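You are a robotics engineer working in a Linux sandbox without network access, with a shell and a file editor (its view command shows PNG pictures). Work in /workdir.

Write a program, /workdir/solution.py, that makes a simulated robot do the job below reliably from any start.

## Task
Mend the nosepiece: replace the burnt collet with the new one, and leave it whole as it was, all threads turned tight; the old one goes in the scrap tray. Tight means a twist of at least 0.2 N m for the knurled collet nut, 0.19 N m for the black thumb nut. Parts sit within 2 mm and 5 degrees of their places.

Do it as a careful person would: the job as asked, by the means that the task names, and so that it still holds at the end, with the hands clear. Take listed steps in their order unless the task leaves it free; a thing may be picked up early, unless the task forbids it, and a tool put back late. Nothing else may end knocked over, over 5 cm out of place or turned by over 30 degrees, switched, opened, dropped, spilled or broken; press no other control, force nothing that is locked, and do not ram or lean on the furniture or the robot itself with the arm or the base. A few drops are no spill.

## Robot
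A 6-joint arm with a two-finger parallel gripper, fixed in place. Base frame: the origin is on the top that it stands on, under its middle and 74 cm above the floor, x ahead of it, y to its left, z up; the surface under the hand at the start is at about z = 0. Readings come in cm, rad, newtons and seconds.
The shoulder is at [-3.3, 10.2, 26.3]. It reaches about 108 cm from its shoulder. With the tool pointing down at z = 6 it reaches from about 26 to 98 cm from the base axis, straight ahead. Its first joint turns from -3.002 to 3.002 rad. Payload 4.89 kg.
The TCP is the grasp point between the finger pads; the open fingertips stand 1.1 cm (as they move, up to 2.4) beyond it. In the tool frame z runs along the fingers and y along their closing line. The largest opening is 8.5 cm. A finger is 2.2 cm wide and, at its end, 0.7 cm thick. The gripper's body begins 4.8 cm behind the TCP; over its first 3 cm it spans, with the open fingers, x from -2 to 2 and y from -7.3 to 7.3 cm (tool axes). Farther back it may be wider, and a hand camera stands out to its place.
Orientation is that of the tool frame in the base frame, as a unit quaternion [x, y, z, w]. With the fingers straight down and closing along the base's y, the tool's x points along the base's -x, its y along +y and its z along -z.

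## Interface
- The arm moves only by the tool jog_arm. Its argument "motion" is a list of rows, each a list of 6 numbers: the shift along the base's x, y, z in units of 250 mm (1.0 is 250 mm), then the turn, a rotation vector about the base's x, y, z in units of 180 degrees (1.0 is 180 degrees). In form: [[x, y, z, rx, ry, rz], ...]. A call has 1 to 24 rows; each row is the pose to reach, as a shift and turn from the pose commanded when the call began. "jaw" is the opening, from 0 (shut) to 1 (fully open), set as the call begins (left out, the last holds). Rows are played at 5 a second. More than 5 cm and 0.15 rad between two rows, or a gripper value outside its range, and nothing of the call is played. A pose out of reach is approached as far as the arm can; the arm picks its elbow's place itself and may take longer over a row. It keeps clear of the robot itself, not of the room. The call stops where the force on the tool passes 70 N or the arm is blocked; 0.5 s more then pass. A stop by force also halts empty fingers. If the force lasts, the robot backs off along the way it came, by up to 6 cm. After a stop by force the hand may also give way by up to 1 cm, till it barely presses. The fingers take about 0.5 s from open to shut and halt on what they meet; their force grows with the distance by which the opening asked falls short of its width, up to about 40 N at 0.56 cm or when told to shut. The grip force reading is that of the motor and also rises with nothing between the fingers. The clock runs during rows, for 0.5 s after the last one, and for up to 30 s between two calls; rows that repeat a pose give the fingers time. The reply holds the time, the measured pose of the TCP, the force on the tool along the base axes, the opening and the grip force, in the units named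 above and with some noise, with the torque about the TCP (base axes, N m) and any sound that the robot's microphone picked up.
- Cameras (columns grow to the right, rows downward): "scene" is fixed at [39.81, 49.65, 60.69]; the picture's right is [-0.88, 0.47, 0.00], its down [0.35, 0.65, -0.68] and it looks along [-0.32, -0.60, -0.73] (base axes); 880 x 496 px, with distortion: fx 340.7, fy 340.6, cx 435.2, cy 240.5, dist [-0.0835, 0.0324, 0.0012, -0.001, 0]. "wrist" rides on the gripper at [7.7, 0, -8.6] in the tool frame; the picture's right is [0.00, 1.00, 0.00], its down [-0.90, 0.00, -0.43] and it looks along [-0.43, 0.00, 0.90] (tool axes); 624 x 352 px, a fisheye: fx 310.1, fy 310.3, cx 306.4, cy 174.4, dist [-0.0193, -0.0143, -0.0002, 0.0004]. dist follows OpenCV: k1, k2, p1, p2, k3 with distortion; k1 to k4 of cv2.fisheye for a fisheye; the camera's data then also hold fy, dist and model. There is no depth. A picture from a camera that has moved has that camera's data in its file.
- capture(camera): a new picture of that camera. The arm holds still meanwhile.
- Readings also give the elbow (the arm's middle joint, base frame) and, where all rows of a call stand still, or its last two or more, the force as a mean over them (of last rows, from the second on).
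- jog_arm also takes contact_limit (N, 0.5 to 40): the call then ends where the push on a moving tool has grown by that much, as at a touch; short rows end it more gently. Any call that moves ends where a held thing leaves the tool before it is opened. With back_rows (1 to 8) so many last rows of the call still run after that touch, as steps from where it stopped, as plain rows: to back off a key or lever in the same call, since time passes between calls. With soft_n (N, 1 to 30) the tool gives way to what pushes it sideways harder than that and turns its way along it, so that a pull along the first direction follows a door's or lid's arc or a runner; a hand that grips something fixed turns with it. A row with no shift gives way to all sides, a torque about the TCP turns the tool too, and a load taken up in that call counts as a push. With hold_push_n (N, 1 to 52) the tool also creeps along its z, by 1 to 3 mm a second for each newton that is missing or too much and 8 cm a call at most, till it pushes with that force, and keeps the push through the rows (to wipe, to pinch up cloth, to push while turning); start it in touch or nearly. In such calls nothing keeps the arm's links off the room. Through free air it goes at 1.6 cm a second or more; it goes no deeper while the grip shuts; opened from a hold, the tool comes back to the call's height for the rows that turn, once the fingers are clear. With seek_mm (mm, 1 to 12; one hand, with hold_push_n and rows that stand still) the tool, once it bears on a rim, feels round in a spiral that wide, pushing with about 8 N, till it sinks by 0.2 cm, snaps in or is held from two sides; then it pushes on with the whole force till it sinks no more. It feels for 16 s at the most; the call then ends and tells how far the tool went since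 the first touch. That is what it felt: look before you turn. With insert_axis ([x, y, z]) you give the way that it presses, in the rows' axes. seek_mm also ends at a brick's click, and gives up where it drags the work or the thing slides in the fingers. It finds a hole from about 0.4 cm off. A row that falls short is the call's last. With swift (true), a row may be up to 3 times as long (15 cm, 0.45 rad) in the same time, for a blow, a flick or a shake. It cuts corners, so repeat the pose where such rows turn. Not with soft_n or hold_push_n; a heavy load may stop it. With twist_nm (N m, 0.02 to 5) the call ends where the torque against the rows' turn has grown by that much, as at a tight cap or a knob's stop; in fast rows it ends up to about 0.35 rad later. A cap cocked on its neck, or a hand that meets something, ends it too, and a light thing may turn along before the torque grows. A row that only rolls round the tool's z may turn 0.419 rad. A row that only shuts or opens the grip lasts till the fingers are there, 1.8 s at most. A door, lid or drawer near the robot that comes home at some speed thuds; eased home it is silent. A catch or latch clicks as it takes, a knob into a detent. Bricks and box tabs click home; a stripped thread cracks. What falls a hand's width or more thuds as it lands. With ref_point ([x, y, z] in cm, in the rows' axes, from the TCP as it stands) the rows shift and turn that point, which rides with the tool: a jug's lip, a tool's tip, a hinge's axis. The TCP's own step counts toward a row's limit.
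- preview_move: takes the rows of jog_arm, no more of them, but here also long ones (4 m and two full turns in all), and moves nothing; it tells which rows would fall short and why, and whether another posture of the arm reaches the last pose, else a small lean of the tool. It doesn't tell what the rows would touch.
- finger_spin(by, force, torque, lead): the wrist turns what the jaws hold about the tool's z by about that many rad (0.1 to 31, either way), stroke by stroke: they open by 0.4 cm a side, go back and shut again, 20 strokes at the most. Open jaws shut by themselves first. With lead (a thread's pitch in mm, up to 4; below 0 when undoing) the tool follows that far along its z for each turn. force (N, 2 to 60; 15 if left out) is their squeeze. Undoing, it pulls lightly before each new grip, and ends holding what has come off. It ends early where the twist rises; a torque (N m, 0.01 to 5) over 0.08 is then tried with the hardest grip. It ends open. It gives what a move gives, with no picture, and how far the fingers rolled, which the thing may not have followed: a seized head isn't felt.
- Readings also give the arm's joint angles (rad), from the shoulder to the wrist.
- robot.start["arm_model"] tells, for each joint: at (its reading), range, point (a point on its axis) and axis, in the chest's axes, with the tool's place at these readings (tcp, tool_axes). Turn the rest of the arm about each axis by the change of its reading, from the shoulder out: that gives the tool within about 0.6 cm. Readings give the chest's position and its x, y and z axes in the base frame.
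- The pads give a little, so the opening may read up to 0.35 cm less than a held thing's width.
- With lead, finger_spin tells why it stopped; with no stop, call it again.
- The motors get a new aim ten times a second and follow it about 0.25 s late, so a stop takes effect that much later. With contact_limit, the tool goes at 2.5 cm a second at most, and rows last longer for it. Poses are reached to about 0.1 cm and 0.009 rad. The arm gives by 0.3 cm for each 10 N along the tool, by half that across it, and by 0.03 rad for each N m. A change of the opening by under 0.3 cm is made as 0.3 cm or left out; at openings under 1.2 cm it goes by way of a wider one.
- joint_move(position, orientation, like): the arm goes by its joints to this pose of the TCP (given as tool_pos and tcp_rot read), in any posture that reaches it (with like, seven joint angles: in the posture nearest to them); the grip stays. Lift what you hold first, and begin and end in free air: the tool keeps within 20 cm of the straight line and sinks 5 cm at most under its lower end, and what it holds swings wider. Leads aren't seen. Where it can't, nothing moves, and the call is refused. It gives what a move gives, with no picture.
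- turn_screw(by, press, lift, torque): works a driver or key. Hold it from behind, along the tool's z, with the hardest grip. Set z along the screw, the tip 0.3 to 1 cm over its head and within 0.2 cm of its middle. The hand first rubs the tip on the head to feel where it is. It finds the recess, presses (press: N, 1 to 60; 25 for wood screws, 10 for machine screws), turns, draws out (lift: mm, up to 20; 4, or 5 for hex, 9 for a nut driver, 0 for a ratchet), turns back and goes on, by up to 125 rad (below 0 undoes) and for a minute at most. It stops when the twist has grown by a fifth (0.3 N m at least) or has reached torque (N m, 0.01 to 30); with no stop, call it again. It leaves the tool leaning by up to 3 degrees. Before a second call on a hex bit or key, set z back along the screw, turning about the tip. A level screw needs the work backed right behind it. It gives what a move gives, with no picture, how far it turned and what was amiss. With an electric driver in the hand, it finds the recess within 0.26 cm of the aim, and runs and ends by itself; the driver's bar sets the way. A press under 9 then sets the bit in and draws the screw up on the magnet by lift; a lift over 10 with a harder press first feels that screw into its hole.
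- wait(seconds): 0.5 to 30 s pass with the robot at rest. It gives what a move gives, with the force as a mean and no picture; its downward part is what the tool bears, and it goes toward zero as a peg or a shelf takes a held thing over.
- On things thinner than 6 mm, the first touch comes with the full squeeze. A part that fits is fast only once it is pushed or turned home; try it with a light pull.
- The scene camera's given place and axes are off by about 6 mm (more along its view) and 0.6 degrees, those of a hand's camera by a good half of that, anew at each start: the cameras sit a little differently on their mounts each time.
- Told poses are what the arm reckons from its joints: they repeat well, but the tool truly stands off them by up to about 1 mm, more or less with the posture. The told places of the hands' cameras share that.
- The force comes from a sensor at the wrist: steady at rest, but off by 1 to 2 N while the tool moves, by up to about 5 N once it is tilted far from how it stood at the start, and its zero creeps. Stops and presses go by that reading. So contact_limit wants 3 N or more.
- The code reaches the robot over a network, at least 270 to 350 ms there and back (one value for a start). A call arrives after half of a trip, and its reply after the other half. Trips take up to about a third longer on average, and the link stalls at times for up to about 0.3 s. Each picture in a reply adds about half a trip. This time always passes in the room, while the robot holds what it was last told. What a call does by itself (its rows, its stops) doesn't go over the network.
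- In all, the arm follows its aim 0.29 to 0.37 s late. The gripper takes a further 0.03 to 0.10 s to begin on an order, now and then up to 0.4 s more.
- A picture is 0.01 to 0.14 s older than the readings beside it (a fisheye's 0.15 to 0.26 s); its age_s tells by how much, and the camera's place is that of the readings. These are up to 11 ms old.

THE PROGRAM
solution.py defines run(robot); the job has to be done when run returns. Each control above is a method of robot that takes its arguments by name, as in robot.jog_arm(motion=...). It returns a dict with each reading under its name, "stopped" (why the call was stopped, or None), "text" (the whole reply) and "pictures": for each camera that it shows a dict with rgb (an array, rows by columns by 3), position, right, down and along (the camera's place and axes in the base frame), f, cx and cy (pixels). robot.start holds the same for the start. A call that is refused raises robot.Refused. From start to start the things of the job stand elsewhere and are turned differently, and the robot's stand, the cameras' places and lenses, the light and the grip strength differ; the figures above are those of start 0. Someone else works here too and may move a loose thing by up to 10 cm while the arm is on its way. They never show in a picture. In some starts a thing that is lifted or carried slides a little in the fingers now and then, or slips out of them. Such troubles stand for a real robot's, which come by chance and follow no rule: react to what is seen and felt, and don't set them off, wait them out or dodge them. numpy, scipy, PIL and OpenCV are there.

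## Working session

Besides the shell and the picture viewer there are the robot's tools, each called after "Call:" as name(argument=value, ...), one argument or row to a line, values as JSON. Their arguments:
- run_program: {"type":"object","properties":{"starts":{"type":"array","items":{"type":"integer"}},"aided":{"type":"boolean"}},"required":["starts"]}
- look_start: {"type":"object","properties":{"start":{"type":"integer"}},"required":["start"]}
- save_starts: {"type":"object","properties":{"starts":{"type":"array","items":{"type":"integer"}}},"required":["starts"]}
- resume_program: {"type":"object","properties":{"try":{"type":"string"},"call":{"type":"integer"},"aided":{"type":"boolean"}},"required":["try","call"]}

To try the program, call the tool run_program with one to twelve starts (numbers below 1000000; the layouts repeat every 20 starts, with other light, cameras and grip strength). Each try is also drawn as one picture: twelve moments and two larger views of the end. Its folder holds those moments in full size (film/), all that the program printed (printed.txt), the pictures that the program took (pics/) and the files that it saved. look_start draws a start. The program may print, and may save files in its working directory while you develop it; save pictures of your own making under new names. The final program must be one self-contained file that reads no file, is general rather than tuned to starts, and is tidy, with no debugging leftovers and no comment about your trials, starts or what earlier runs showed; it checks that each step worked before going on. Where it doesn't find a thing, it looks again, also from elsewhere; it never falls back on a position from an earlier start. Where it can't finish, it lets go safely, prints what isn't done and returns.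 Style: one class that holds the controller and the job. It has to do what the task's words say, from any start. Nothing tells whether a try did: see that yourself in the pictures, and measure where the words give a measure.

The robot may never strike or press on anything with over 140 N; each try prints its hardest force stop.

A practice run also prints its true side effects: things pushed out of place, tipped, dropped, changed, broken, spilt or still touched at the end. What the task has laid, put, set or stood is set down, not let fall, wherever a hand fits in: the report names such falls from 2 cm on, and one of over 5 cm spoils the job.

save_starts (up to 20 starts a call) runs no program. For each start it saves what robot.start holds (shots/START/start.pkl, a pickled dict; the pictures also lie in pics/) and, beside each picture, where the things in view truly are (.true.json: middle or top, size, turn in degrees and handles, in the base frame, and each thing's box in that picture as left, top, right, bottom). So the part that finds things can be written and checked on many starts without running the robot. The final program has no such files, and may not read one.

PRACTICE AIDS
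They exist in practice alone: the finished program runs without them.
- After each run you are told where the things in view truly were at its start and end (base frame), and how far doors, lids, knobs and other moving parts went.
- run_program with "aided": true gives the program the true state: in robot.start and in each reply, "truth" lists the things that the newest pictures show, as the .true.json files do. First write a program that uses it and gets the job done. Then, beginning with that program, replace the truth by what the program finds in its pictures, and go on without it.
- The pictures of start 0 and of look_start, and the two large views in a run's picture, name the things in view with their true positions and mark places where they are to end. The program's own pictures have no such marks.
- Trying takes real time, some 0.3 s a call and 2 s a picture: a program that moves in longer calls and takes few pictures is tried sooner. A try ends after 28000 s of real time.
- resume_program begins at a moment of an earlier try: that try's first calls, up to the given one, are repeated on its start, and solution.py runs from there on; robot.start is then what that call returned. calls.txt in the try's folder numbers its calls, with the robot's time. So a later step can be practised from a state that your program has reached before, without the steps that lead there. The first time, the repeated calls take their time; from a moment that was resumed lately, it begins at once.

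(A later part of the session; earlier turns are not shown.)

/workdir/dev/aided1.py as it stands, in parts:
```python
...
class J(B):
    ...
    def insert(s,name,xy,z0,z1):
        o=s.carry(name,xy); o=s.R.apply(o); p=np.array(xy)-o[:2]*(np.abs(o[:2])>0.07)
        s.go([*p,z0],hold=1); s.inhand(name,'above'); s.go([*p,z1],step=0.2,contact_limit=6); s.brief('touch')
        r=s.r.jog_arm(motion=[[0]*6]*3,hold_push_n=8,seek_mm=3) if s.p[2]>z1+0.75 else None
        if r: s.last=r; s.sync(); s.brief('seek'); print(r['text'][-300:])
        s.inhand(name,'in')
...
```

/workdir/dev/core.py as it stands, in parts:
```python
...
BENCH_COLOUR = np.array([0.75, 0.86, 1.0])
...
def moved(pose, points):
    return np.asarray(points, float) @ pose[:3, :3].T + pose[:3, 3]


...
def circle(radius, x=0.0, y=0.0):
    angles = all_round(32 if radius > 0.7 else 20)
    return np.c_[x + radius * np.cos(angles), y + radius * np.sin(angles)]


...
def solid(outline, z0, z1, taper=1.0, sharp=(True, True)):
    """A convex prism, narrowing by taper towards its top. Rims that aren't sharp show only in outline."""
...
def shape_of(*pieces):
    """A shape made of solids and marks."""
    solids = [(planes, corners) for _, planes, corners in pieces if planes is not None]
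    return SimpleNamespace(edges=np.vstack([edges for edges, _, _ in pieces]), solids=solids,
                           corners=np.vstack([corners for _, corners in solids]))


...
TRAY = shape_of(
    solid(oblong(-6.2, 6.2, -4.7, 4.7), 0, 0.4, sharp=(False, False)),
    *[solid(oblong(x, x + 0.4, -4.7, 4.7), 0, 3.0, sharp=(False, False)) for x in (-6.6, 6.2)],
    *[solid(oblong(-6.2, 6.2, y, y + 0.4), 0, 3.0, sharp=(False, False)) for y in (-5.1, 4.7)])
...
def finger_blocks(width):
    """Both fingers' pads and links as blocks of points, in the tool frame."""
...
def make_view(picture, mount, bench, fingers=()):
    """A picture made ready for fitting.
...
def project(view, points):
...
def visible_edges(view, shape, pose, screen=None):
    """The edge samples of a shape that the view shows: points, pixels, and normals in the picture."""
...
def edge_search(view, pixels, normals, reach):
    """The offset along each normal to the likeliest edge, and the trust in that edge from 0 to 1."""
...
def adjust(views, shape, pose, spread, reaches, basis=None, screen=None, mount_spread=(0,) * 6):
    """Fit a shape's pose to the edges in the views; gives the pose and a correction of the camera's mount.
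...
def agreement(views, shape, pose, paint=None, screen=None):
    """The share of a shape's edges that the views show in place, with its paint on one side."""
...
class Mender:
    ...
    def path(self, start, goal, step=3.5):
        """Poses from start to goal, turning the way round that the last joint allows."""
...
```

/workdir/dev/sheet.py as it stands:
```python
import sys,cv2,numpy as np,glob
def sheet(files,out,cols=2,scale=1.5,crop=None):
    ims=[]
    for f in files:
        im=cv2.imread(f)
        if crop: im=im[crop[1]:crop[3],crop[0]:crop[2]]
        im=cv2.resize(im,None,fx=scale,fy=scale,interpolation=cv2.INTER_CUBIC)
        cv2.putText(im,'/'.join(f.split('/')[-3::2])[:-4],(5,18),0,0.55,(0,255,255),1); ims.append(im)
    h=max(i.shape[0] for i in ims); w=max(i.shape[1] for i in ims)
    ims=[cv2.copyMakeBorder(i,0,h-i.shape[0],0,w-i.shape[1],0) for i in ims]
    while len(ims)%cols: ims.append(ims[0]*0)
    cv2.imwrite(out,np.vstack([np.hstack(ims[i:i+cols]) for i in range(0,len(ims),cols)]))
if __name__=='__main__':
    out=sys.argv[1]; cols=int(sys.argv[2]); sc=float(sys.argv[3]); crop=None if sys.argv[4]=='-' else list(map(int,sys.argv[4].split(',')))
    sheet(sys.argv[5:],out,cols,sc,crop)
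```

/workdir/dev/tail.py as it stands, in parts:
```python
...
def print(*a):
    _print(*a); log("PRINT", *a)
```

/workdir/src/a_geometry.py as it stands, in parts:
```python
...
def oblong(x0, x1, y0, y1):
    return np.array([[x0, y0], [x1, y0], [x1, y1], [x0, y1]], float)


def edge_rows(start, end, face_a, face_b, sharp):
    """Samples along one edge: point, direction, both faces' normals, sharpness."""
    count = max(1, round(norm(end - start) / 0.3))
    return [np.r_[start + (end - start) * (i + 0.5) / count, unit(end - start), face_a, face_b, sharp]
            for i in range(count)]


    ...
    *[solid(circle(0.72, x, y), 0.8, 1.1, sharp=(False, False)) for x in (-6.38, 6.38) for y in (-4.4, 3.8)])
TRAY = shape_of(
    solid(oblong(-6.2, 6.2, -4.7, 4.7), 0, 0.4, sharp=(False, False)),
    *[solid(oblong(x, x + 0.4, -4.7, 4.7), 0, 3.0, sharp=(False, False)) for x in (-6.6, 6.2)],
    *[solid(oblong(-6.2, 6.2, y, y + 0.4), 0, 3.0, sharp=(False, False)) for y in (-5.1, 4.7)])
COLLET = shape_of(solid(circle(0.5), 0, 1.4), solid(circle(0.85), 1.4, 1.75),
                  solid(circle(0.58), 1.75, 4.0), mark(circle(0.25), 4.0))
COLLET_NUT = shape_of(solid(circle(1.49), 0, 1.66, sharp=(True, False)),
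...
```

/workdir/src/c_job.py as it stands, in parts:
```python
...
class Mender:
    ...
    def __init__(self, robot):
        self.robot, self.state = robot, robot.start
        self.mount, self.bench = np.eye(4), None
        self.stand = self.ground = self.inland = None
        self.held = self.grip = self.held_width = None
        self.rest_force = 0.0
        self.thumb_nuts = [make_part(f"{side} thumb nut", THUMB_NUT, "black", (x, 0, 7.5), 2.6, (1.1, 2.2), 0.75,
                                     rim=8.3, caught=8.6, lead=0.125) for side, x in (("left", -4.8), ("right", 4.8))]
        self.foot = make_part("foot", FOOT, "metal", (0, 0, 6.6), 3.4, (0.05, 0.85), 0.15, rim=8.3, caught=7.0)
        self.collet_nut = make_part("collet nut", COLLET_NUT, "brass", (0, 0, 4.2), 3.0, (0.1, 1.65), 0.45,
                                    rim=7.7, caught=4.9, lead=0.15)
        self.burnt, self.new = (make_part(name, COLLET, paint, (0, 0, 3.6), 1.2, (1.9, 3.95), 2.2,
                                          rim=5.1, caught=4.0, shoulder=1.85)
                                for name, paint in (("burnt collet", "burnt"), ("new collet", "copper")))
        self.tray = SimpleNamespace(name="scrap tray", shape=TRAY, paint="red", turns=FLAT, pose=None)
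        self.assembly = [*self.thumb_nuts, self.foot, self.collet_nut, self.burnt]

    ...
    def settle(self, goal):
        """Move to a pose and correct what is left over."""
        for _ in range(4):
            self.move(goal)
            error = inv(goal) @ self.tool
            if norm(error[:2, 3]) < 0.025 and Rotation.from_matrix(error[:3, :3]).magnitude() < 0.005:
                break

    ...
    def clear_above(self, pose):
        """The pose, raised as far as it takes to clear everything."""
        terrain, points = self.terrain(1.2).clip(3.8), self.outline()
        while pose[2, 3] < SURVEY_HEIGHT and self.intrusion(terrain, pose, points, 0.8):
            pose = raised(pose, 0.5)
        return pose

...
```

```bash
cd /workdir && sed -n 420,900p src/c_job.py; cat dev/tail.py dev/x_full.py dev/x_survey.py dev/build.sh
```

```text
        else:
            grips = [(unit(np.cross(UP, axis)), part.width, band),
                     (axis, part.shape.corners[:, 2].max(), middle + np.outer(np.linspace(-0.4, 0.4, 15), UP))]
        for closing, width, line in grips:
            plumb = unit(closing * closing[2] - UP)
            aligned = np.arctan2(np.cross(plumb, -axis) @ closing, plumb @ -axis) if line is band else 0.0
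            for lean in {0.0, aligned if abs(aligned) < np.pi / 4 else 0.0, np.pi / 4, -np.pi / 4}:
                pointing = rotation(closing * lean) @ plumb
                slant = angle_between(pointing, -UP)
                if slant < 0.45 or (slant < LEAN_LIMIT and self.in_front(-pointing)):
                    for side in (closing, -closing):
                        yield np.c_[np.cross(side, pointing), side, pointing], width, line

    def plan_grasp(self, part):
        """The tool pose and width that leave the part most nearly upright and touch nothing else."""
        tight, roomy, plans = self.terrain(0.15, part), self.terrain(1.0, part), []
        deepest = np.mean(part.band) - part.pinch
        for turn, width, line in self.ways_to_grip(part):
            wrist = abs(self.wrist_at(frame(line.mean(0), turn)))
            if wrist > WRIST_LIMIT:
                continue
            tip, pads = tip_length(width), np.vstack(finger_blocks(width)[::4])
            points = np.vstack([pads, hand_points(width + 1.1)])
            for short in np.arange(0, 1.5, 0.15):
                for aside in (0, -0.3, 0.3, -0.6, 0.6, -0.9, 0.9):
                    tool = frame(line.mean(0) + turn @ [aside, 0, deepest - short - tip], turn)
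                    grip, under = inv(tool) @ part.pose, moved(inv(tool), line)
                    cover = np.mean((abs(under[:, 0]) < 1.05) & (under[:, 2] < tip - 0.08)) * norm(line[-1] - line[0])
                    upward, near = upward_of(grip), moved(inv(grip), pads)
                    if (cover < 0.45 or (pads @ upward).min() < (moved(grip, part.shape.corners) @ upward).min() + 0.1
                            or (near[norm(near[:, :2], axis=1) < 0.9, 2] < part.shoulder).any() and width == part.width):
                        continue
                    merit = (0.6 * min(cover, 1.0) - 2 * pitch_of(grip) - 0.3 * (short + abs(aside)) - 0.03 * wrist
                             + 0.1 * turn[2, 0] - (width != part.width) - 0.1 * np.log1p(self.intrusion(roomy, tool, points, 0.1)))
                    plans.append((merit - 4 * np.log1p(10 * self.intrusion(tight, tool, points, 0.1)), tool, width))
        if not plans:
            raise RuntimeError(f"the {part.name} lies where it can't be gripped")
        return max(plans, key=lambda plan: plan[0])[1:]

    def pick(self, part):
        """Take up a loose part where it was just seen."""
        tool, width = self.plan_grasp(part)
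        self.set_opening(width + 1.1)
        above = self.clear_above(tool)
        self.travel(above)
        self.settle(above)
        if not self.still_there(part):
            raise InterruptedError(f"the {part.name} has moved")
        if self.feel(tool[2, 3] - self.tool[2, 3], 5, step=0.5):
            raise InterruptedError(f"the hand met something on its way to the {part.name}")
        self.settle(tool)
        if not self.still_there(part):
            raise InterruptedError(f"the {part.name} has moved")
        grip = inv(self.tool) @ part.pose
        grip[1, 3] = (inv(tool) @ part.pose)[1, 3]
        self.close_on(part, width)
        self.hold(part, grip)
        self.feel(1.5, 20, step=0.5)

    def set_down_turns(self):
        """Tool orientations in which the held part can be set down, the best first."""
        level = rotation(swing(upward_of(self.grip), -UP))
        turns = [attitude(yaw) @ level for yaw in all_round(24) + bearing(self.stand[:3, 0])]
        if angle_between(upward_of(self.grip), -UP) > 0.45:
            wanted = [-turn[:3, 2] for turn in turns]
        elif tilt_of(frame(turn=turns[0]) @ self.grip) > 0.5 and (self.held is self.foot or abs(pitch_of(self.grip) - np.pi / 2) < 0.8):
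            upright = abs(pitch_of(self.grip) - np.pi / 2) < 0.8
            wanted = [turn @ self.grip[:3, 2 if upright else 0] for turn in turns]
        else:
            return sorted(turns, key=lambda turn: abs(self.wrist_at(frame(self.stand[:3, 3], turn))))
        ranked = sorted(zip(wanted, turns), key=lambda pair: unit(pair[0][:2]) @ self.stand[:2, 1])
        return [turn for direction, turn in ranked if self.in_front(direction)]

    def resting_tool(self, spot, terrain):
        """A tool pose that rests the held part on a spot and keeps clear of the terrain, or None."""
        points = hand_points(self.held_width + 1.1)
        for turn in self.set_down_turns():
            tool = resting(self.held.shape, turn @ self.grip[:3, :3], spot) @ inv(self.grip)
            if abs(self.wrist_at(tool)) < WRIST_LIMIT and not self.intrusion(terrain, tool, points, -0.1):
                return tool
        return None

    def free_spots(self):
        """Spots before the stand with room for the held part, the nearest first."""
        terrain = self.terrain(1.0)
        room = cv2.distanceTransform((terrain == 0).astype(np.uint8), cv2.DIST_L2, 3) * MAP_CELL
        spots = moved(self.stand, block((-21, -30, 0), (21, -9, 0), 1.5)[::2]) * [1, 1, 0]
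        spots = spots[self.at(self.inland, spots) > 8]
        for gap in (4.0, 2.5, 1.0):
            for spot in spots[np.argsort(norm(spots - self.seat(self.held)[:3, 3], axis=1))]:
                tool = self.resting_tool(spot, terrain) if self.at(room, spot) > gap else None
                if tool is not None and self.at(room, moved(tool @ self.grip, self.held.shape.corners)).min() > gap:
                    yield spot, tool

    def set_down(self, tool):
        """Lower the held part till it stands, and let go; tells whether it got there."""
        self.move(raised(tool, 2.0))
        self.feel(-2.8, 4, step=0.3)
        arrived = self.tool[2, 3] < tool[2, 3] + 0.7
        if arrived:
            self.release()
        self.move(self.clear_above(raised(tool, 3.0)))
        return arrived

    def park(self, part):
        """Set the held part down on a bare piece of the bench."""
        for attempt in range(5):
            spot, tool = next(self.free_spots(), (None, None))
            if spot is None:
                break
            self.travel(self.clear_above(raised(tool, 7.0)))
            view = self.measure_grip()
            tool = self.resting_tool(spot, self.terrain(1.0))
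            if tool is None:
                continue
            patch = spot + block((-3, -3, 0), (3, 3, 0), 0.4)[::2]
            pixels = project(view, patch[~hidden(joined([(part.shape, self.tool @ self.grip)]), patch, view.pose[:3, 3])])
            clutter = sum(sample(paint_map(view, paint), pixels).sum() for paint in ("black", "copper", "brass", "red"))
            if clutter < 12 or attempt > 2:
                self.travel(self.clear_above(tool))
                if self.set_down(tool):
                    return
            cv2.circle(self.ground, self.cells(spot).tolist(), round(2 / MAP_CELL), 0.05, -1)
        raise RuntimeError(f"there is no room to set the {part.name} down")

    def scrap(self, part):
        """Set the held part down in the scrap tray."""
        for _ in range(4):
            if self.tray.pose is not None:
                spot = moved(self.tray.pose, 0.4 * UP)
                tool = self.resting_tool(spot, self.terrain(0.3))
                if tool is None:
                    self.park(part)
                    raise InterruptedError(f"the {part.name} has to be gripped anew")
                self.travel(self.clear_above(raised(tool, 8.0)))
                if self.still_there(self.tray) and self.set_down(tool):
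                    self.locate(part)
                    if self.in_tray(part):
                        return
                    raise InterruptedError(f"the {part.name} is not in the tray")
            self.locate(self.tray)
        raise RuntimeError("the scrap tray can't be reached")

    def in_tray(self, part):
        return (abs(moved(inv(self.tray.pose), middle_of(part.shape, part.pose))) < [6.0, 4.5, 2.8]).all()

    # ------------------------------------------------------------ work at the stand

    def axial_grip(self, part):
        """The part's pose in the tool frame when it is gripped upright on its axis."""
        return frame(UP * (tip_length(part.width) + part.pinch), POINTING_DOWN)

    def regrip(self, nut, wrist):
        """Open, wind the wrist to an angle over the nut's axis, and close again."""
        self.set_opening(nut.width + 1.0)
        self.roll(self.wrist - wrist)
        seated = (self.seat(nut) @ inv(self.axial_grip(nut)))[:3, 3]
        self.move(frame([*seated[:2], max(self.tool[2, 3], seated[2] - 0.2)], attitude(yaw_and_lean(self.tool)[0])))
        self.rest_force, rest_torque = self.force, self.state["wrist_torque"][2]
        self.close_on(nut, nut.width)
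        return rest_torque

    def comes_free(self):
        """Try the gripped nut with a light pull; the hand stays up if it follows."""
        pull = 0.3 + 0.03 * np.clip(self.force - self.rest_force, -5, 10)
        self.shift(pull)
        if self.force - self.rest_force > -2.5:
            return True
        self.shift(-0.3)
        return False

    def take_off(self, part):
        """Grip a part on the stand, undo its thread if it has one, and lift it clear."""
        tool = frame([*self.seat(part)[:2, 3], part.pose[2, 3]], self.stand[:3, :3]) @ inv(self.axial_grip(part))
        if abs(self.wrist_at(tool)) > np.pi / 2:
            tool = tool @ frame(turn=UP * np.pi)
        self.move(self.clear_above(self.tool))
        self.set_opening(part.width + 1.1)
        self.travel(self.clear_above(tool))
        self.settle(self.tool @ inv(self.tool) @ self.clear_above(tool))
        if self.feel(tool[2, 3] - self.tool[2, 3], 6, step=0.5):
            part.mounted = False
            raise InterruptedError(f"the hand met something on its way to the {part.name}")
        self.settle(tool)
        if part.lead:
            for _ in range(10):
                self.regrip(part, WRIST_LIMIT)
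                self.roll(self.wrist + WRIST_LIMIT, part.lead)
                if self.comes_free():
                    break
            self.hold(part, self.axial_grip(part))
        else:
            grip = inv(self.tool) @ part.pose
            self.close_on(part, part.width)
            self.hold(part, grip)
        part.mounted = False
        if self.feel(part.rim + 0.6 - (self.tool @ self.grip)[2, 3], 20, step=0.4):
            self.release()
            raise InterruptedError(f"the {part.name} did not come off")

    def take(self, part):
        """Get a part into the fingers, upright; one that lies or stands on its head is turned first."""
        for _ in range(8):
            if not part.mounted:
                self.locate(part)
            if part.mounted:
                return self.take_off(part)
            self.pick(part)
            if pitch_of(self.grip) < 0.12 or part is self.burnt:
                return None
            self.park(part)
        raise RuntimeError(f"the {part.name} could not be set upright")

    def over_seat(self, part, nudge, height):
        """The tool pose that holds the part upright over its seat, its underside at a height."""
        level, seat = rotation(swing(self.grip[:3, 2], -UP)), self.seat(part)
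        spot = np.r_[seat[:2, 3], height] + nudge
        if part.lead:
            turns = [self.upright_tool(spot, -WRIST_LIMIT)[:3, :3] @ level]
        else:
            yaw = bearing(seat[:3, 0]) - bearing(POINTING_DOWN @ level @ self.grip[:3, 0]) * (part is self.foot)
            turns = [attitude(yaw + half) @ level for half in (0, np.pi)]
        tools = [frame(spot, turn @ self.grip[:3, :3]) @ inv(self.grip) for turn in turns]
        return min(tools, key=lambda tool: abs(self.wrist_at(tool)))

    def lower_onto_seat(self, part):
        """Lower the held part onto the stand, trying spots round its seat; yields each time that it goes in."""
        self.travel(self.clear_above(self.over_seat(part, NUDGES[0], part.rim + 1.0)))
        for attempt, nudge in enumerate(NUDGES):
            if attempt % 4 == 0:
                self.move(self.over_seat(part, nudge, part.rim + 0.7))
                self.measure_grip()
                if pitch_of(self.grip) > 0.2:
                    break
            self.settle(self.over_seat(part, nudge, part.rim + 0.4))
            self.rest_force = self.force
            for limit in (5, 8):
                self.feel(part.seat[2] - 0.5 - (self.tool @ self.grip)[2, 3], limit)
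                height = (self.tool @ self.grip)[2, 3]
                if height < part.caught or height > part.rim - 0.4:
                    break
            if height < part.caught:
                yield
            self.feel(part.rim + 0.4 - (self.tool @ self.grip)[2, 3], 25, step=0.4)
        self.park(part)
        raise InterruptedError(f"the {part.name} would not go on")

    def check_seated(self, part):
        self.move(self.clear_above(self.tool))
        part.pose = self.seat(part)
        self.locate(part)
        if norm(part.pose[:3, 3] - self.seat(part)[:3, 3]) > 0.2 or tilt_of(part.pose) > 0.05:
            raise InterruptedError(f"the {part.name} does not sit in its place")
        part.pose = self.seat(part)

    def put_on(self, part):
        """Put the held collet or foot in its place."""
        next(self.lower_onto_seat(part))
        self.shift(-0.2)
        self.shift(0.2)
        self.release()
        self.check_seated(part)

    def start_thread(self, nut):
        """Press the held nut on lightly and give it a first turn about the thread; tells whether it caught."""
        self.shift(-0.15)
        axis, start = frame(self.seat(nut)[:3, 3]), self.tool
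        angles = -np.arange(0.13, WRIST_LIMIT - self.wrist, 0.13)
        poses = [axis @ frame(UP * angle * nut.lead / (2 * np.pi), UP * angle) @ inv(axis) @ start for angle in angles]
        if self.follow(poses + poses[-1:] * 2, twist_nm=0.15):
            return not self.comes_free()
        self.move(start)
        return False

    def tighten(self, nut):
        """Turn a snug nut on in small steps; gives the greatest twist that it took."""
        rest_torque, peak = self.regrip(nut, 0.0), 0.0
        for _ in range(20):
            self.roll(-0.04)
            peak = max(peak, self.state["wrist_torque"][2] - rest_torque)
            if peak > TORQUE_AIM:
                break
        return peak

    def screw_on(self, nut):
        """Start the held nut on its thread, run it down and turn it tight."""
        next(True for _ in self.lower_onto_seat(nut) if self.start_thread(nut))
        self.release()
        torque = 0.0
        for _ in range(12):
            self.regrip(nut, -WRIST_LIMIT)
            if not self.roll(self.wrist - WRIST_LIMIT, nut.lead, twist_nm=0.12):
                torque = self.tighten(nut)
                if torque > TORQUE_LEAST:
                    break
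        self.set_opening(nut.width + 1.1)
        self.check_seated(nut)
        if torque < TORQUE_LEAST:
            raise RuntimeError(f"the {nut.name} could not be turned tight")

    # ------------------------------------------------------------ the job

    def handle(self, part, finish):
        """Take a part and finish with it, beginning again where something goes wrong."""
        for _ in range(8):
            try:
                if self.held is None:
                    self.take(part)
                return finish(part)
            except InterruptedError as trouble:
                print(f"Trying again: {trouble}.")
        raise RuntimeError(f"the {part.name} could not be handled")

    def let_go(self):
        """Set down what is held, and take the hand clear."""
        try:
            if self.held:
                self.park(self.held)
        except (InterruptedError, RuntimeError, self.robot.Refused):
            if self.held:
                self.feel(-self.tool[2, 3], 4, step=0.5)
                self.release()
        self.feel(max(0.1, 25 - self.tool[2, 3]), 20, step=2.0)

    def run(self):
        steps = [(f"take the {part.name} off", part, self.park) for part in self.assembly[:-1]]
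        steps += [("put the burnt collet in the scrap tray", self.burnt, self.scrap),
                  ("put the new collet in", self.new, self.put_on),
                  ("screw the collet nut on", self.collet_nut, self.screw_on),
                  ("put the foot on", self.foot, self.put_on)]
        steps += [(f"screw the {nut.name} on", nut, self.screw_on) for nut in self.thumb_nuts]
        try:
            self.survey()
            while steps:
                self.handle(*steps[0][1:])
                print(f"Done: {steps.pop(0)[0]}.")
        except (InterruptedError, RuntimeError, self.robot.Refused) as trouble:
            print(f"Stopped: {trouble}. Not done: {'; '.join(step[0] for step in steps)}.")
        self.let_go()


def run(robot):
    Mender(robot).run()


# ================================================================ development only
import pickle, time
np.set_printoptions(precision=2, suppress=True, linewidth=200)
NAMES = {"left thumb nut": "black thumb nut", "right thumb nut": "black thumb nut", "foot": "aluminium foot", "collet nut": "knurled collet nut",
         "burnt collet": "burnt collet", "new collet": "new collet", "scrap tray": "gun scrap"}
LOG = open("log.txt", "w")
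def log(*a):
    LOG.write(" ".join(str(x) for x in a) + "\n"); LOG.flush()
class Dev(Mender):
    n = 0; truth = []; calls = 0
    def shoot(self):
        r = self.robot.capture(camera="wrist"); self.truth = r.get("truth", []); self.n += 1
        shot = r["pictures"]["wrist"], [moved(self.tool, p) for p in finger_blocks(self.state["gripper_width"])]
        import sys
        pickle.dump(dict(pic=shot[0], tool=self.tool, width=self.state["gripper_width"], truth=self.truth, mount=self.mount, bench=self.bench, stand=self.stand,
                         held=self.held and self.held.name, grip=self.grip, who=[sys._getframe(i).f_code.co_name for i in range(1, 4)],
                         poses={t.name: t.pose for t in (*self.assembly, self.new, self.tray)}), open("s%03d.pkl" % self.n, "wb"))
        return shot
    def say(self, *a): log("t%5.0f s%03d" % (self.state["clock"], self.n), *a)
    def versus(self, thing, pose):
        if pose is None: return "None"
        m = middle_of(thing.shape, pose); c = [t for t in self.truth if t["name"] == NAMES[thing.name]]
        own = "at %s tilt %.0f" % (moved(inv(self.stand), m), np.degrees(tilt_of(pose)))
        if not c: return own + " (no truth)"
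        t = min(c, key=lambda t: norm(np.array(t.get("centre", t.get("top"))) - m))
        return own + " err %s true tilt %s" % (m - t.get("centre", t.get("top")), t.get("tilt"))
    def identify(self, thing, views, poses):
        t0 = time.time(); score, pose = super().identify(thing, views, poses)
        self.say("  identify", thing.name, "%.2f" % score, self.versus(thing, pose), "n%d %.1fs" % (len(poses), time.time() - t0)); return score, pose
    def still_there(self, thing):
        ok = super().still_there(thing); self.say("  still", thing.name, ok, self.versus(thing, thing.pose)); return ok
    def measure_grip(self):
        g = self.grip; v = super().measure_grip()
        self.say("  grip", self.held.name, g[:3, 3], "%.1f ->" % np.degrees(pitch_of(g)), "same" if g is self.grip else (self.grip[:3, 3], "%.1f" % np.degrees(pitch_of(self.grip))), self.versus(self.held, self.tool @ self.grip)); return v
    def feel(self, rise, limit, step=0.2):
        r = super().feel(rise, limit, step)
        if r: self.say("  felt", limit, "z %.2f" % self.tool[2, 3], "base %.2f" % (self.tool @ self.grip)[2, 3] if self.held else "", self.state["contact_force"], self.state["stopped"][:60])
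        return r
    def comes_free(self):
        f = self.force; r = super().comes_free(); self.say("  free?", r, "before %.1f after %.1f rest %.1f z %.2f" % (f, self.force, self.rest_force, self.tool[2, 3])); return r
    def tighten(self, nut):
        r = super().tighten(nut); self.say("  tighten %.2f wrist %.2f z %.2f" % (r, self.wrist, self.tool[2, 3])); return r
    def plan_grasp(self, part):
        t0 = time.time(); tool, w = super().plan_grasp(part); g = inv(tool) @ part.pose
        self.say("  plan", part.name, "w", w, "z %.2f" % tool[2, 3], "slant %.0f" % np.degrees(angle_between(tool[:3, 2], -UP)), "pitch %.0f" % np.degrees(pitch_of(g)), g[:3, 3], "q6 %.2f" % self.wrist_at(tool),
                 "intr %.2f" % self.intrusion(self.terrain(0.15, part), tool, hand_points(w + 1.1), 0.1), "%.1fs" % (time.time() - t0)); return tool, w
    def release(self):
        p = self.held; super().release(); self.say("  release", p.name, "at", moved(inv(self.stand), middle_of(p.shape, p.pose)), "tilt %.0f" % np.degrees(tilt_of(p.pose)))
    def settle(self, goal):
        super().settle(goal); e = inv(goal) @ self.tool; a = Rotation.from_matrix(e[:3, :3]).magnitude()
        if norm(e[:2, 3]) > 0.04 or a > 0.008: self.say("  settle left", e[:3, 3], "%.3f" % a)
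    def jog(self, rows, **o):
        self.calls += 1; r = super().jog(rows, **o)
        if not r and not ("contact_limit" in o or "twist_nm" in o): self.say("  STOP", self.state["stopped"][:200], self.tool[:3, 3])
        return r
    def handle(self, part, finish):
        self.say("==", finish.__name__, part.name, "calls", self.calls); return super().handle(part, finish)
    def survey(self):
        t0 = time.time(); super().survey(); f = [t for t in self.truth if t["name"] == "aluminium foot"]
        self.say("survey %.0fs" % (time.time() - t0), "stand", self.stand[:3, 3], "yaw %.2f" % np.degrees(bearing(self.stand[:3, 0])), f and f[0]["centre"], "mount", self.mount[:3, 3], np.degrees(Rotation.from_matrix(self.mount[:3, :3]).as_rotvec()))
        t = self.terrain(0.0); cv2.imwrite("ground.png", cv2.applyColorMap((np.sqrt(t / 31) * 255).clip(0, 255).astype(np.uint8), cv2.COLORMAP_JET)[::-1] // np.where(self.inland[::-1, :, None] > 0, 1, 2).astype(np.uint8))
_print = print
def print(*a):
    _print(*a); log("PRINT", *a)
def run(robot):
    Dev(robot).run()
def run(robot):
    m = Dev(robot); m.survey()
#!/bin/bash
# usage: build.sh [extra python file]; no argument = clean build
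cd /workdir; cat src/a_geometry.py src/b_vision.py src/c_job.py > main.py; cp main.py dev/core.py
if [ -z "$1" ]; then cp main.py solution.py; else cat main.py dev/tail.py $1 > solution.py; fi
python3 -m py_compile solution.py && wc -l solution.py
```

```bash
cd /workdir && python3 dev/sheet.py viz/g.png 3 0.6 - runs/012_start{2,4,6,8,10,13}/ground.png && dev/build.sh dev/x_full.py
```

```text
1276 solution.py
```

View /workdir/viz/g.png

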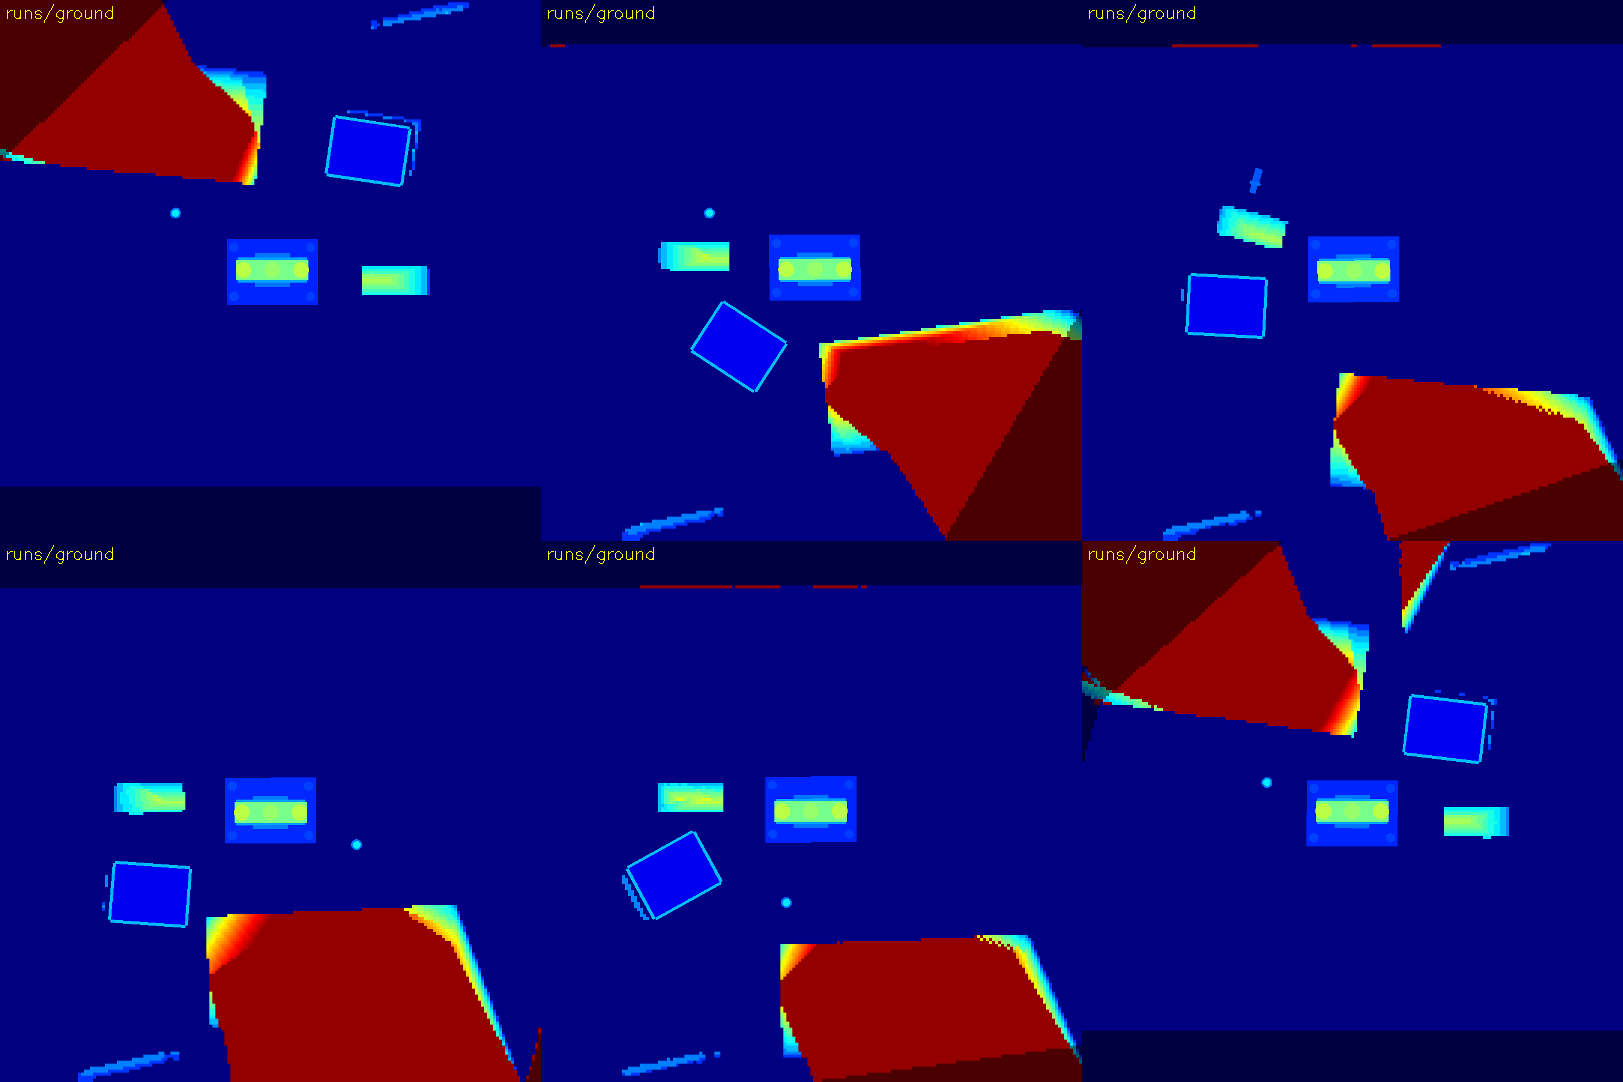

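```bash
cd /workdir && cat > dev/ov.py <<'EOF'
"""overlay helper for s###.pkl shots"""
import sys, pickle, glob, numpy as np, cv2
sys.path.insert(0, '/workdir/dev')
from core import *
import core
def load(path):
    return pickle.load(open(path, 'rb'))
def view_of(s, mount=None, bench=None):
    fingers = [moved(s['tool'], p) for p in finger_blocks(s['width'])]
    b = s['bench'] if bench is None else bench
    return make_view(s['pic'], s['mount'] if mount is None else mount, BENCH_COLOUR*150 if b is None else b, fingers)
def crop(s, v, things, centre, half=60, scale=5, dots=True):
    c = project(v, np.array([centre], float))[0].round().astype(int)
    img = cv2.copyMakeBorder(s['pic']['rgb'][..., ::-1], 400, 400, 400, 400, cv2.BORDER_CONSTANT)
    c = np.clip(c, -300, 900)
    x0, y0 = c[0] - half, min(c[1], 650) - half
    im = cv2.resize(img[y0+400:y0+400+2*half, x0+400:x0+400+2*half], None, fx=scale, fy=scale, interpolation=cv2.INTER_CUBIC)
    if dots:
        for k, (shape, pose) in enumerate(things):
            _, px, n = visible_edges(v, shape, pose)
            if len(px) == 0: continue
            off, tr = edge_search(v, px, n, 1.5)
            for p, o, t in zip(px, off, tr):
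                q = ((p - [x0, y0] + 0.5) * scale).astype(int)
                good = t * np.exp(-(o/1.1)**2) > 0.4
                cv2.circle(im, tuple(q.tolist()), 1, (0, 255, 0) if good else (255, 0, 255), -1)
    return im
def tile(ims, cols):
    h, w = ims[0].shape[:2]
    ims = [cv2.resize(i, (w, h)) for i in ims]
    while len(ims) % cols: ims.append(np.zeros_like(ims[0]))
    return np.vstack([np.hstack(ims[i:i+cols]) for i in range(0, len(ims), cols)])
EOF
cat > /tmp/t.py <<'EOF'
import sys; sys.path.insert(0,'/workdir/dev')
from ov import *
ims=[]
for st in (2,4,10):
    S=[load(p) for p in sorted(glob.glob(f'runs/012_start{st}/s0*.pkl'))]
    last=S[-1]; tp=last['poses']['scrap tray']
    n=0
    for s in S[::-1]:
        v=view_of(s,last['mount'],last['bench'])
        c=project(v,tp[None,:3,3])[0]
        if 60<c[0]<560 and 40<c[1]<310 and n<3:
            ims.append(crop(s,v,[(TRAY,tp)],tp[:3,3],90,3)); n+=1
    print([t for t in S[0]['truth'] if 'scrap' in t['name']])
cv2.imwrite('viz/g.png',tile(ims,3))
EOF
python3 /tmp/t.py
```

```text
[{'name': 'gun scrap', 'top': [96.3, 14.7, 0.4], 'size': [12.4, 9.4], 'yaw': -9.0}]
[{'name': 'gun scrap', 'top': [62.3, -17.9, 0.4], 'size': [12.4, 9.4], 'yaw': 146.0}, {'name': 'scrap tray', 'centre': [62.3, -17.9, 1.5], 'size': [13.0, 10.0, 3.0], 'yaw': 146.0, 'tilt': 0, 'foot_top_z': [0.0, 3.0]}]
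[{'name': 'gun scrap', 'top': [52.4, -10.7, 0.4], 'size': [12.4, 9.4], 'yaw': -152.0}, {'name': 'scrap tray', 'centre': [52.4, -10.7, 1.5], 'size': [13.0, 10.0, 3.0], 'yaw': -152.0, 'tilt': 0, 'foot_top_z': [0.0, 3.0]}]
```

View /workdir/viz/g.png

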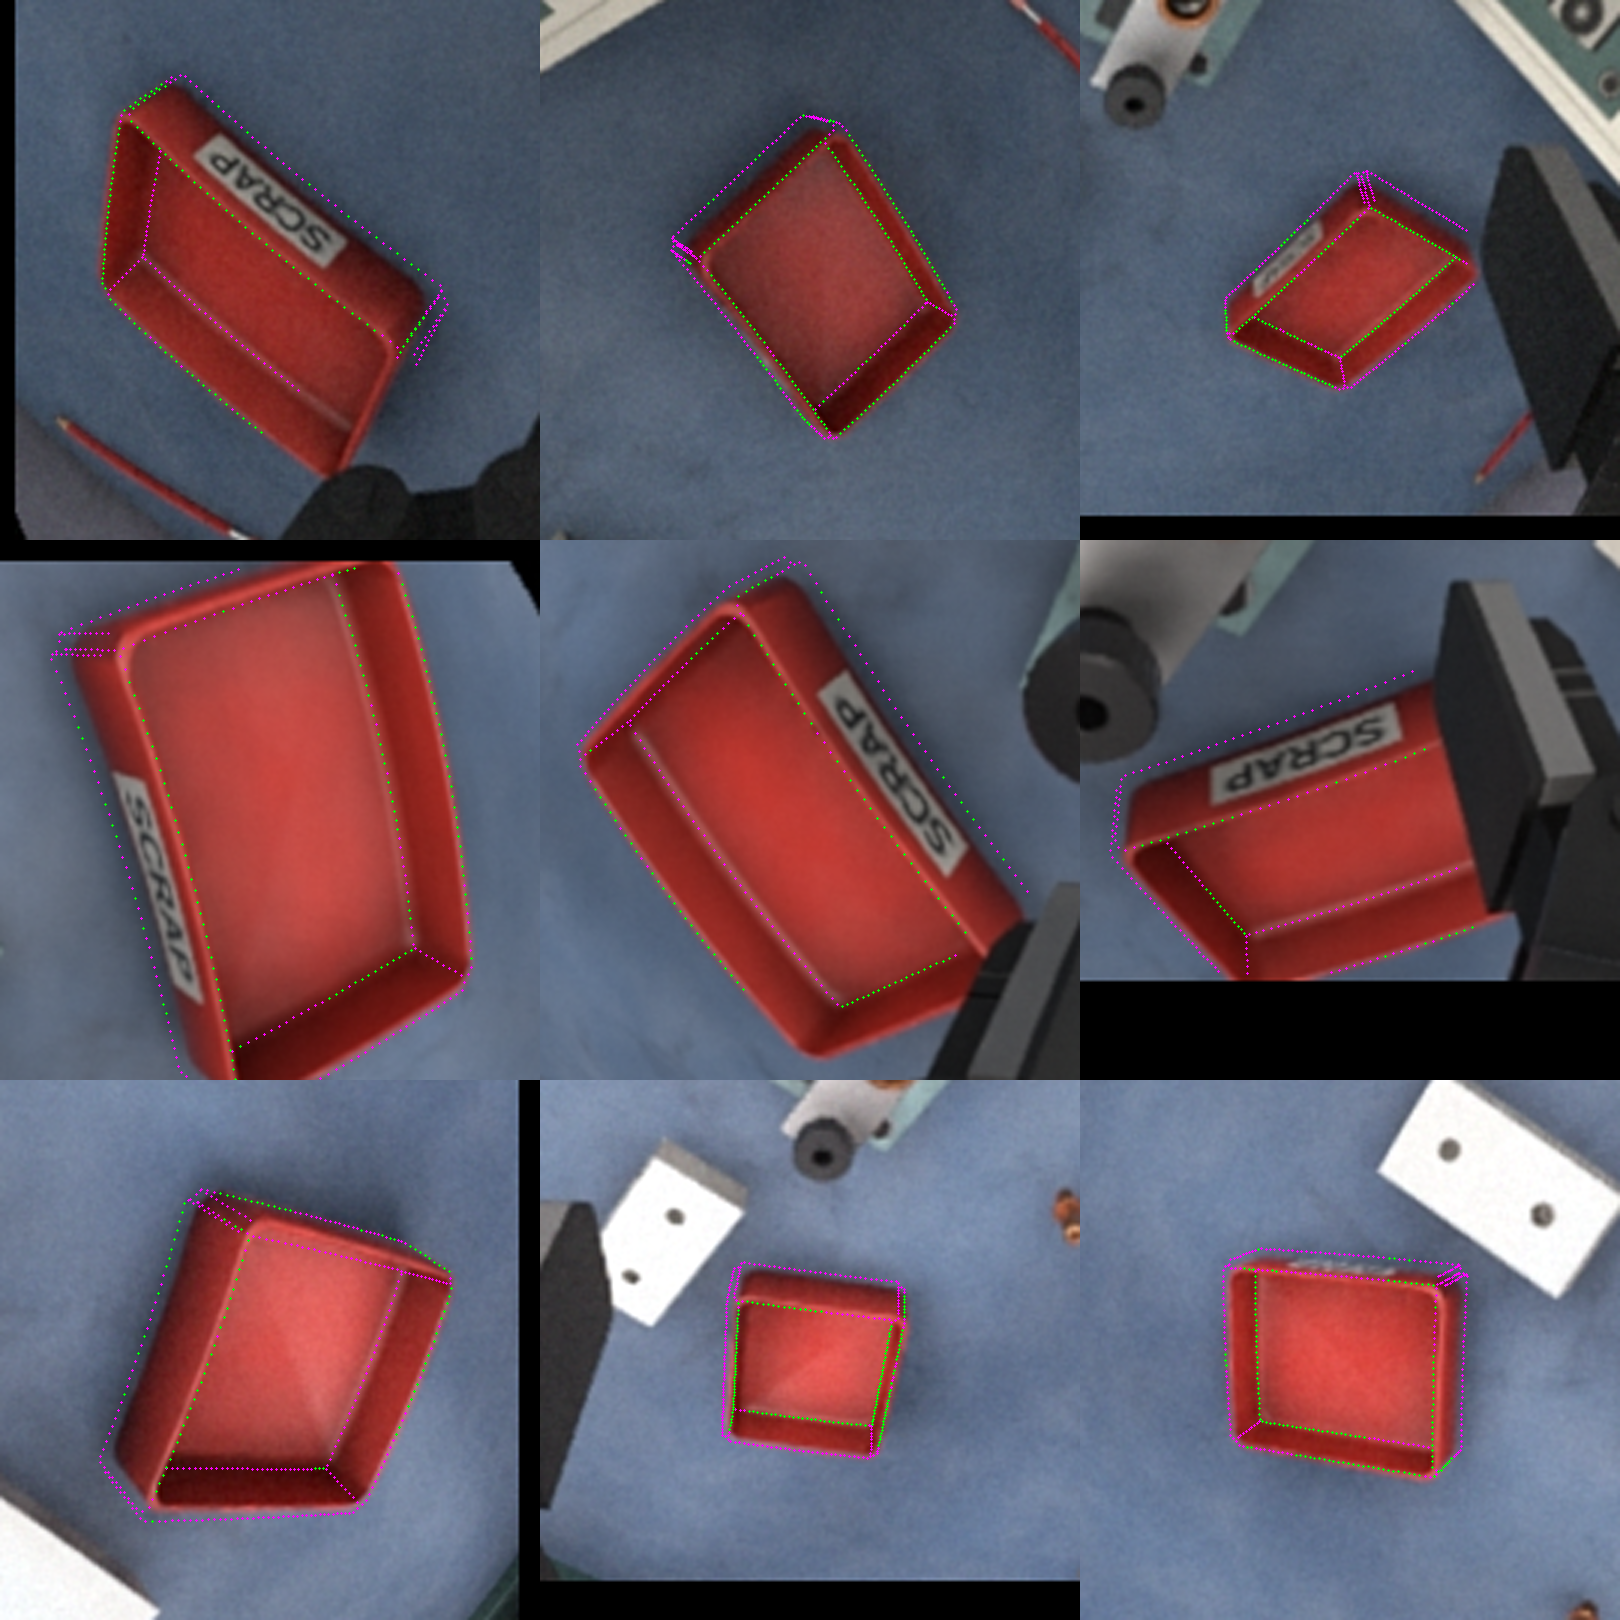

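```bash
cd /workdir && cat > /tmp/t.py <<'EOF'
import sys; sys.path.insert(0,'/workdir/dev')
from ov import *
D=[]
for st in (2,4,6,8,10,13):
    S=[load(p) for p in sorted(glob.glob(f'runs/012_start{st}/s0*.pkl'))]
    last=S[-1]; tp=last['poses']['scrap tray']
    D.append(([view_of(s,last['mount'],last['bench']) for s in S],tp))
def rounded(a,b,r):
    return np.array([[sx*(a-r)+r*np.cos(t), sy*(b-r)+r*np.sin(t)] for k,(sx,sy) in enumerate(((1,1),(-1,1),(-1,-1),(1,-1))) for t in k*np.pi/2+np.linspace(0,np.pi/2,3)])
def sc(a,b,r,tap,h):
    sh=shape_of(solid(rounded(a/tap,b/tap,r),0,h,taper=tap,sharp=(False,False)))
    out=[]
    for views,tp in D:
        p=adjust(views,sh,tp,(1,1,0,0,0,0.2),(4,2))[0]
        out.append(agreement(views,sh,p,'red'))
    return np.array(out)
x=[6.5,5.0,0.6,1.06,3.0]; steps=[0.08,0.08,0.2,0.02,0.08]; best=sc(*x).mean()
for it in range(3):
  for i in range(5):
    for sg in (1,-1):
        while True:
            y=list(x); y[i]+=sg*steps[i]; s=sc(*y).mean()
            if s>best: x,best=y,s
            else: break
  steps=[s/2 for s in steps]; print(np.round(x,3),best,sc(*x).round(2),flush=True)
EOF
python3 /tmp/t.py
```

```text
[6.42 4.76 0.4  1.06 3.  ] 0.6137075972402246 [0.63 0.49 0.61 0.67 0.68 0.61]
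[6.38 4.72 0.4  1.06 3.04] 0.619490700871093 [0.61 0.51 0.62 0.66 0.7  0.62]
[6.38 4.72 0.4  1.06 3.06] 0.6199585173492155 [0.62 0.5  0.62 0.66 0.7  0.62]
```

```bash
cd /workdir && cat > /tmp/t2.py <<'EOF'
exec(open('/tmp/t.py').read().split('x=[6.5')[0])
sh=shape_of(solid(rounded(6.38/1.06,4.72/1.06,0.4),0,3.05,taper=1.06,sharp=(False,False)))
ims=[]
for st,(views,tp) in zip((2,4,6,8,10,13),D):
    if st not in (4,6,10): continue
    S=[load(p) for p in sorted(glob.glob(f'runs/012_start{st}/s0*.pkl'))]
    p=adjust(views,sh,tp,(1,1,0,0,0,0.2),(4,2))[0]; print(p[:3,3])
    n=0
    for s,v in list(zip(S,views))[::-1]:
        c=project(v,tp[None,:3,3])[0]
        if 60<c[0]<560 and 40<c[1]<310 and n<3:
            ims.append(crop(s,v,[(sh,p)],tp[:3,3],90,2)); n+=1
cv2.imwrite('viz/g.png',tile(ims,3))
EOF
python3 /tmp/t2.py
```

```text
[ 62.24695472 -17.83714888   0.        ]
[54.02475666 -5.79474462  0.        ]
[ 52.55630297 -10.7205067    0.        ]
```

View /workdir/viz/g.png

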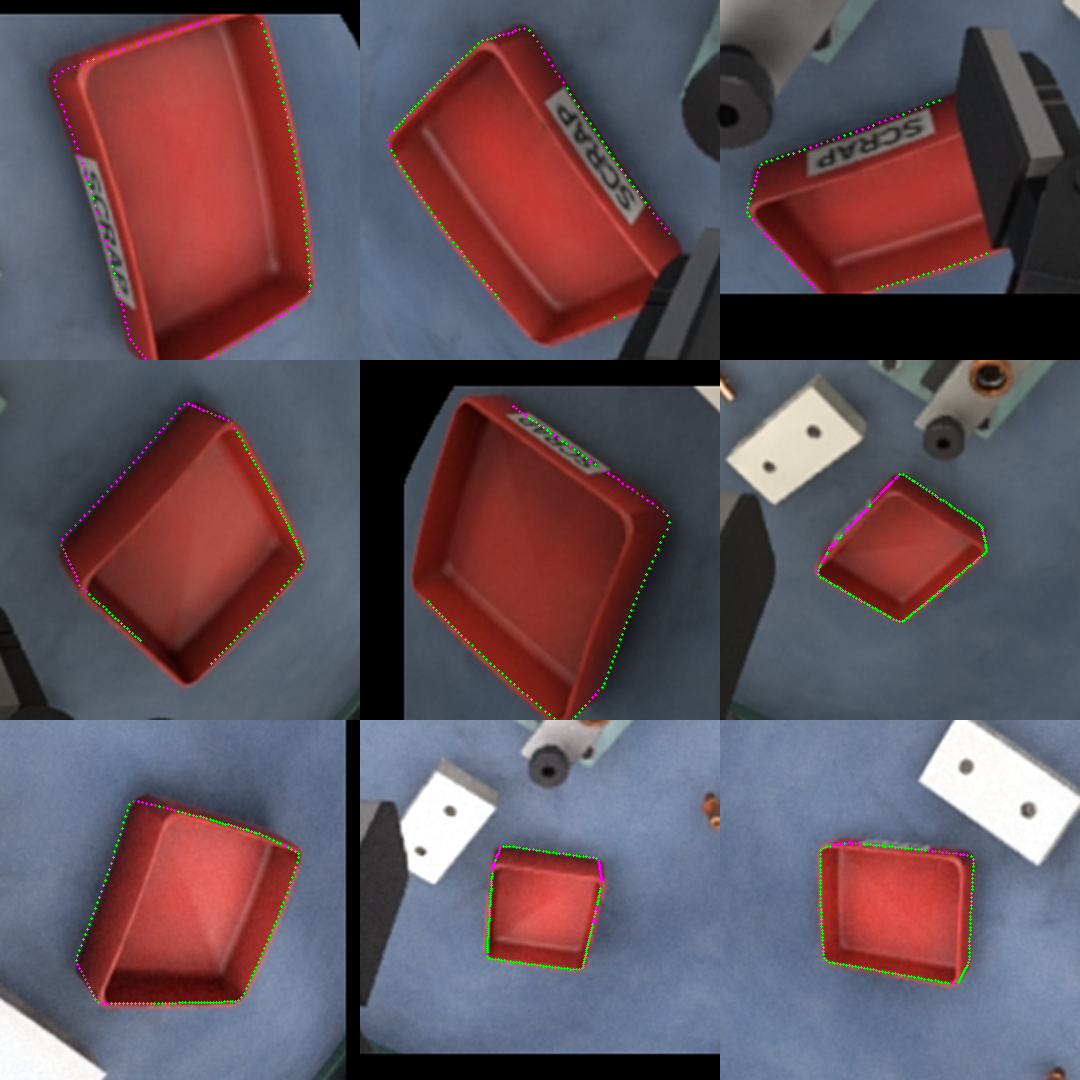

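```bash
cd /workdir && cat > /tmp/t2.py <<'EOF'
exec(open('/tmp/t.py').read().split('x=[6.5')[0])
for a,b in ((6.5,5.0),(6.45,4.92),(6.4,4.85),(6.55,5.05)):
  for tap in (1.03,1.05,1.07,1.1):
    s=sc(a,b,0.6,tap,3.0); print(a,b,tap,s.round(2),s.mean().round(3))
EOF
python3 /tmp/t2.py
```

```text
6.5 5.0 1.03 [0.46 0.46 0.49 0.42 0.48 0.42] 0.455
6.5 5.0 1.05 [0.53 0.44 0.55 0.51 0.51 0.49] 0.507
6.5 5.0 1.07 [0.57 0.41 0.57 0.56 0.53 0.53] 0.529
6.5 5.0 1.1 [0.57 0.45 0.51 0.59 0.56 0.54] 0.539
6.45 4.92 1.03 [0.55 0.48 0.54 0.5  0.55 0.5 ] 0.518
6.45 4.92 1.05 [0.59 0.48 0.53 0.59 0.56 0.57] 0.553
6.45 4.92 1.07 [0.62 0.5  0.59 0.64 0.61 0.61] 0.594
6.45 4.92 1.1 [0.6  0.52 0.58 0.62 0.59 0.57] 0.578
6.4 4.85 1.03 [0.6  0.53 0.52 0.56 0.62 0.57] 0.568
6.4 4.85 1.05 [0.64 0.55 0.57 0.62 0.62 0.6 ] 0.599
6.4 4.85 1.07 [0.63 0.52 0.58 0.64 0.63 0.58] 0.596
6.4 4.85 1.1 [0.54 0.52 0.52 0.57 0.6  0.49] 0.54
6.55 5.05 1.03 [0.38 0.39 0.46 0.34 0.42 0.33] 0.386
6.55 5.05 1.05 [0.47 0.44 0.54 0.43 0.49 0.44] 0.467
6.55 5.05 1.07 [0.51 0.41 0.57 0.51 0.47 0.47] 0.489
6.55 5.05 1.1 [0.55 0.38 0.53 0.53 0.52 0.48] 0.498
```

```bash
cd /workdir && python3 - <<'EOF'
p='src/a_geometry.py'; s=open(p).read()
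old=s[s.index('TRAY = shape_of('):s.index('COLLET = shape_of(')]
new='''TRAY = shape_of(
    solid(oblong(-5.9, 5.9, -4.5, 4.5), 0, 0.4),
    *[solid(oblong(x, x + 0.3, -4.6, 4.6), 2.5, 3.0) for x in (-6.4, 6.1)],
    *[solid(oblong(-6.1, 6.1, y, y + 0.3), 2.5, 3.0) for y in (-4.85, 4.55)])
TRAY.edges = solid(chamfered(6.06, 4.6, 0.35), 0, 3.0, taper=1.06, sharp=(False, False))[0]
'''
s=s.replace(old,new)
s=s.replace('''def edge_rows(''','''def chamfered(x, y, cut):
    half = np.array([[x, cut - y], [x, y - cut], [x - cut, y], [cut - x, y]])
    return np.r_[half, -half]


def edge_rows(''',1)
open(p,'w').write(s)
p='src/c_job.py'; s=open(p).read()
s=s.replace("self.settle(self.tool @ inv(self.tool) @ self.clear_above(tool))","self.settle(self.clear_above(tool))")
s=s.replace("self.stand = self.ground = self.inland = None","self.stand = self.map_centre = self.ground = self.inland = None")
open(p,'w').write(s)
EOF
dev/build.sh dev/x_full.py && cat > /tmp/t2.py <<'EOF'
exec(open('/tmp/t.py').read().split('x=[6.5')[0])
for views,tp in D:
    p=adjust(views,TRAY,tp,(1,1,0,0,0,0.2),(4,2))[0]; print(agreement(views,TRAY,p,'red'),p[:3,3])
EOF
python3 /tmp/t2.py
```

```text
1282 solution.py
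0.6465774377941879 [96.16749261 14.72213046  0.        ]
0.5292836479171538 [ 62.35848155 -17.79540084   0.        ]
0.5856389816666249 [53.99481582 -5.69964481  0.        ]
0.6359413396918774 [ 54.94388606 -23.49448039   0.        ]
0.613061197427205 [ 52.45919779 -10.64241731   0.        ]
0.6187415931951769 [95.6551358   8.53552249  0.        ]
```

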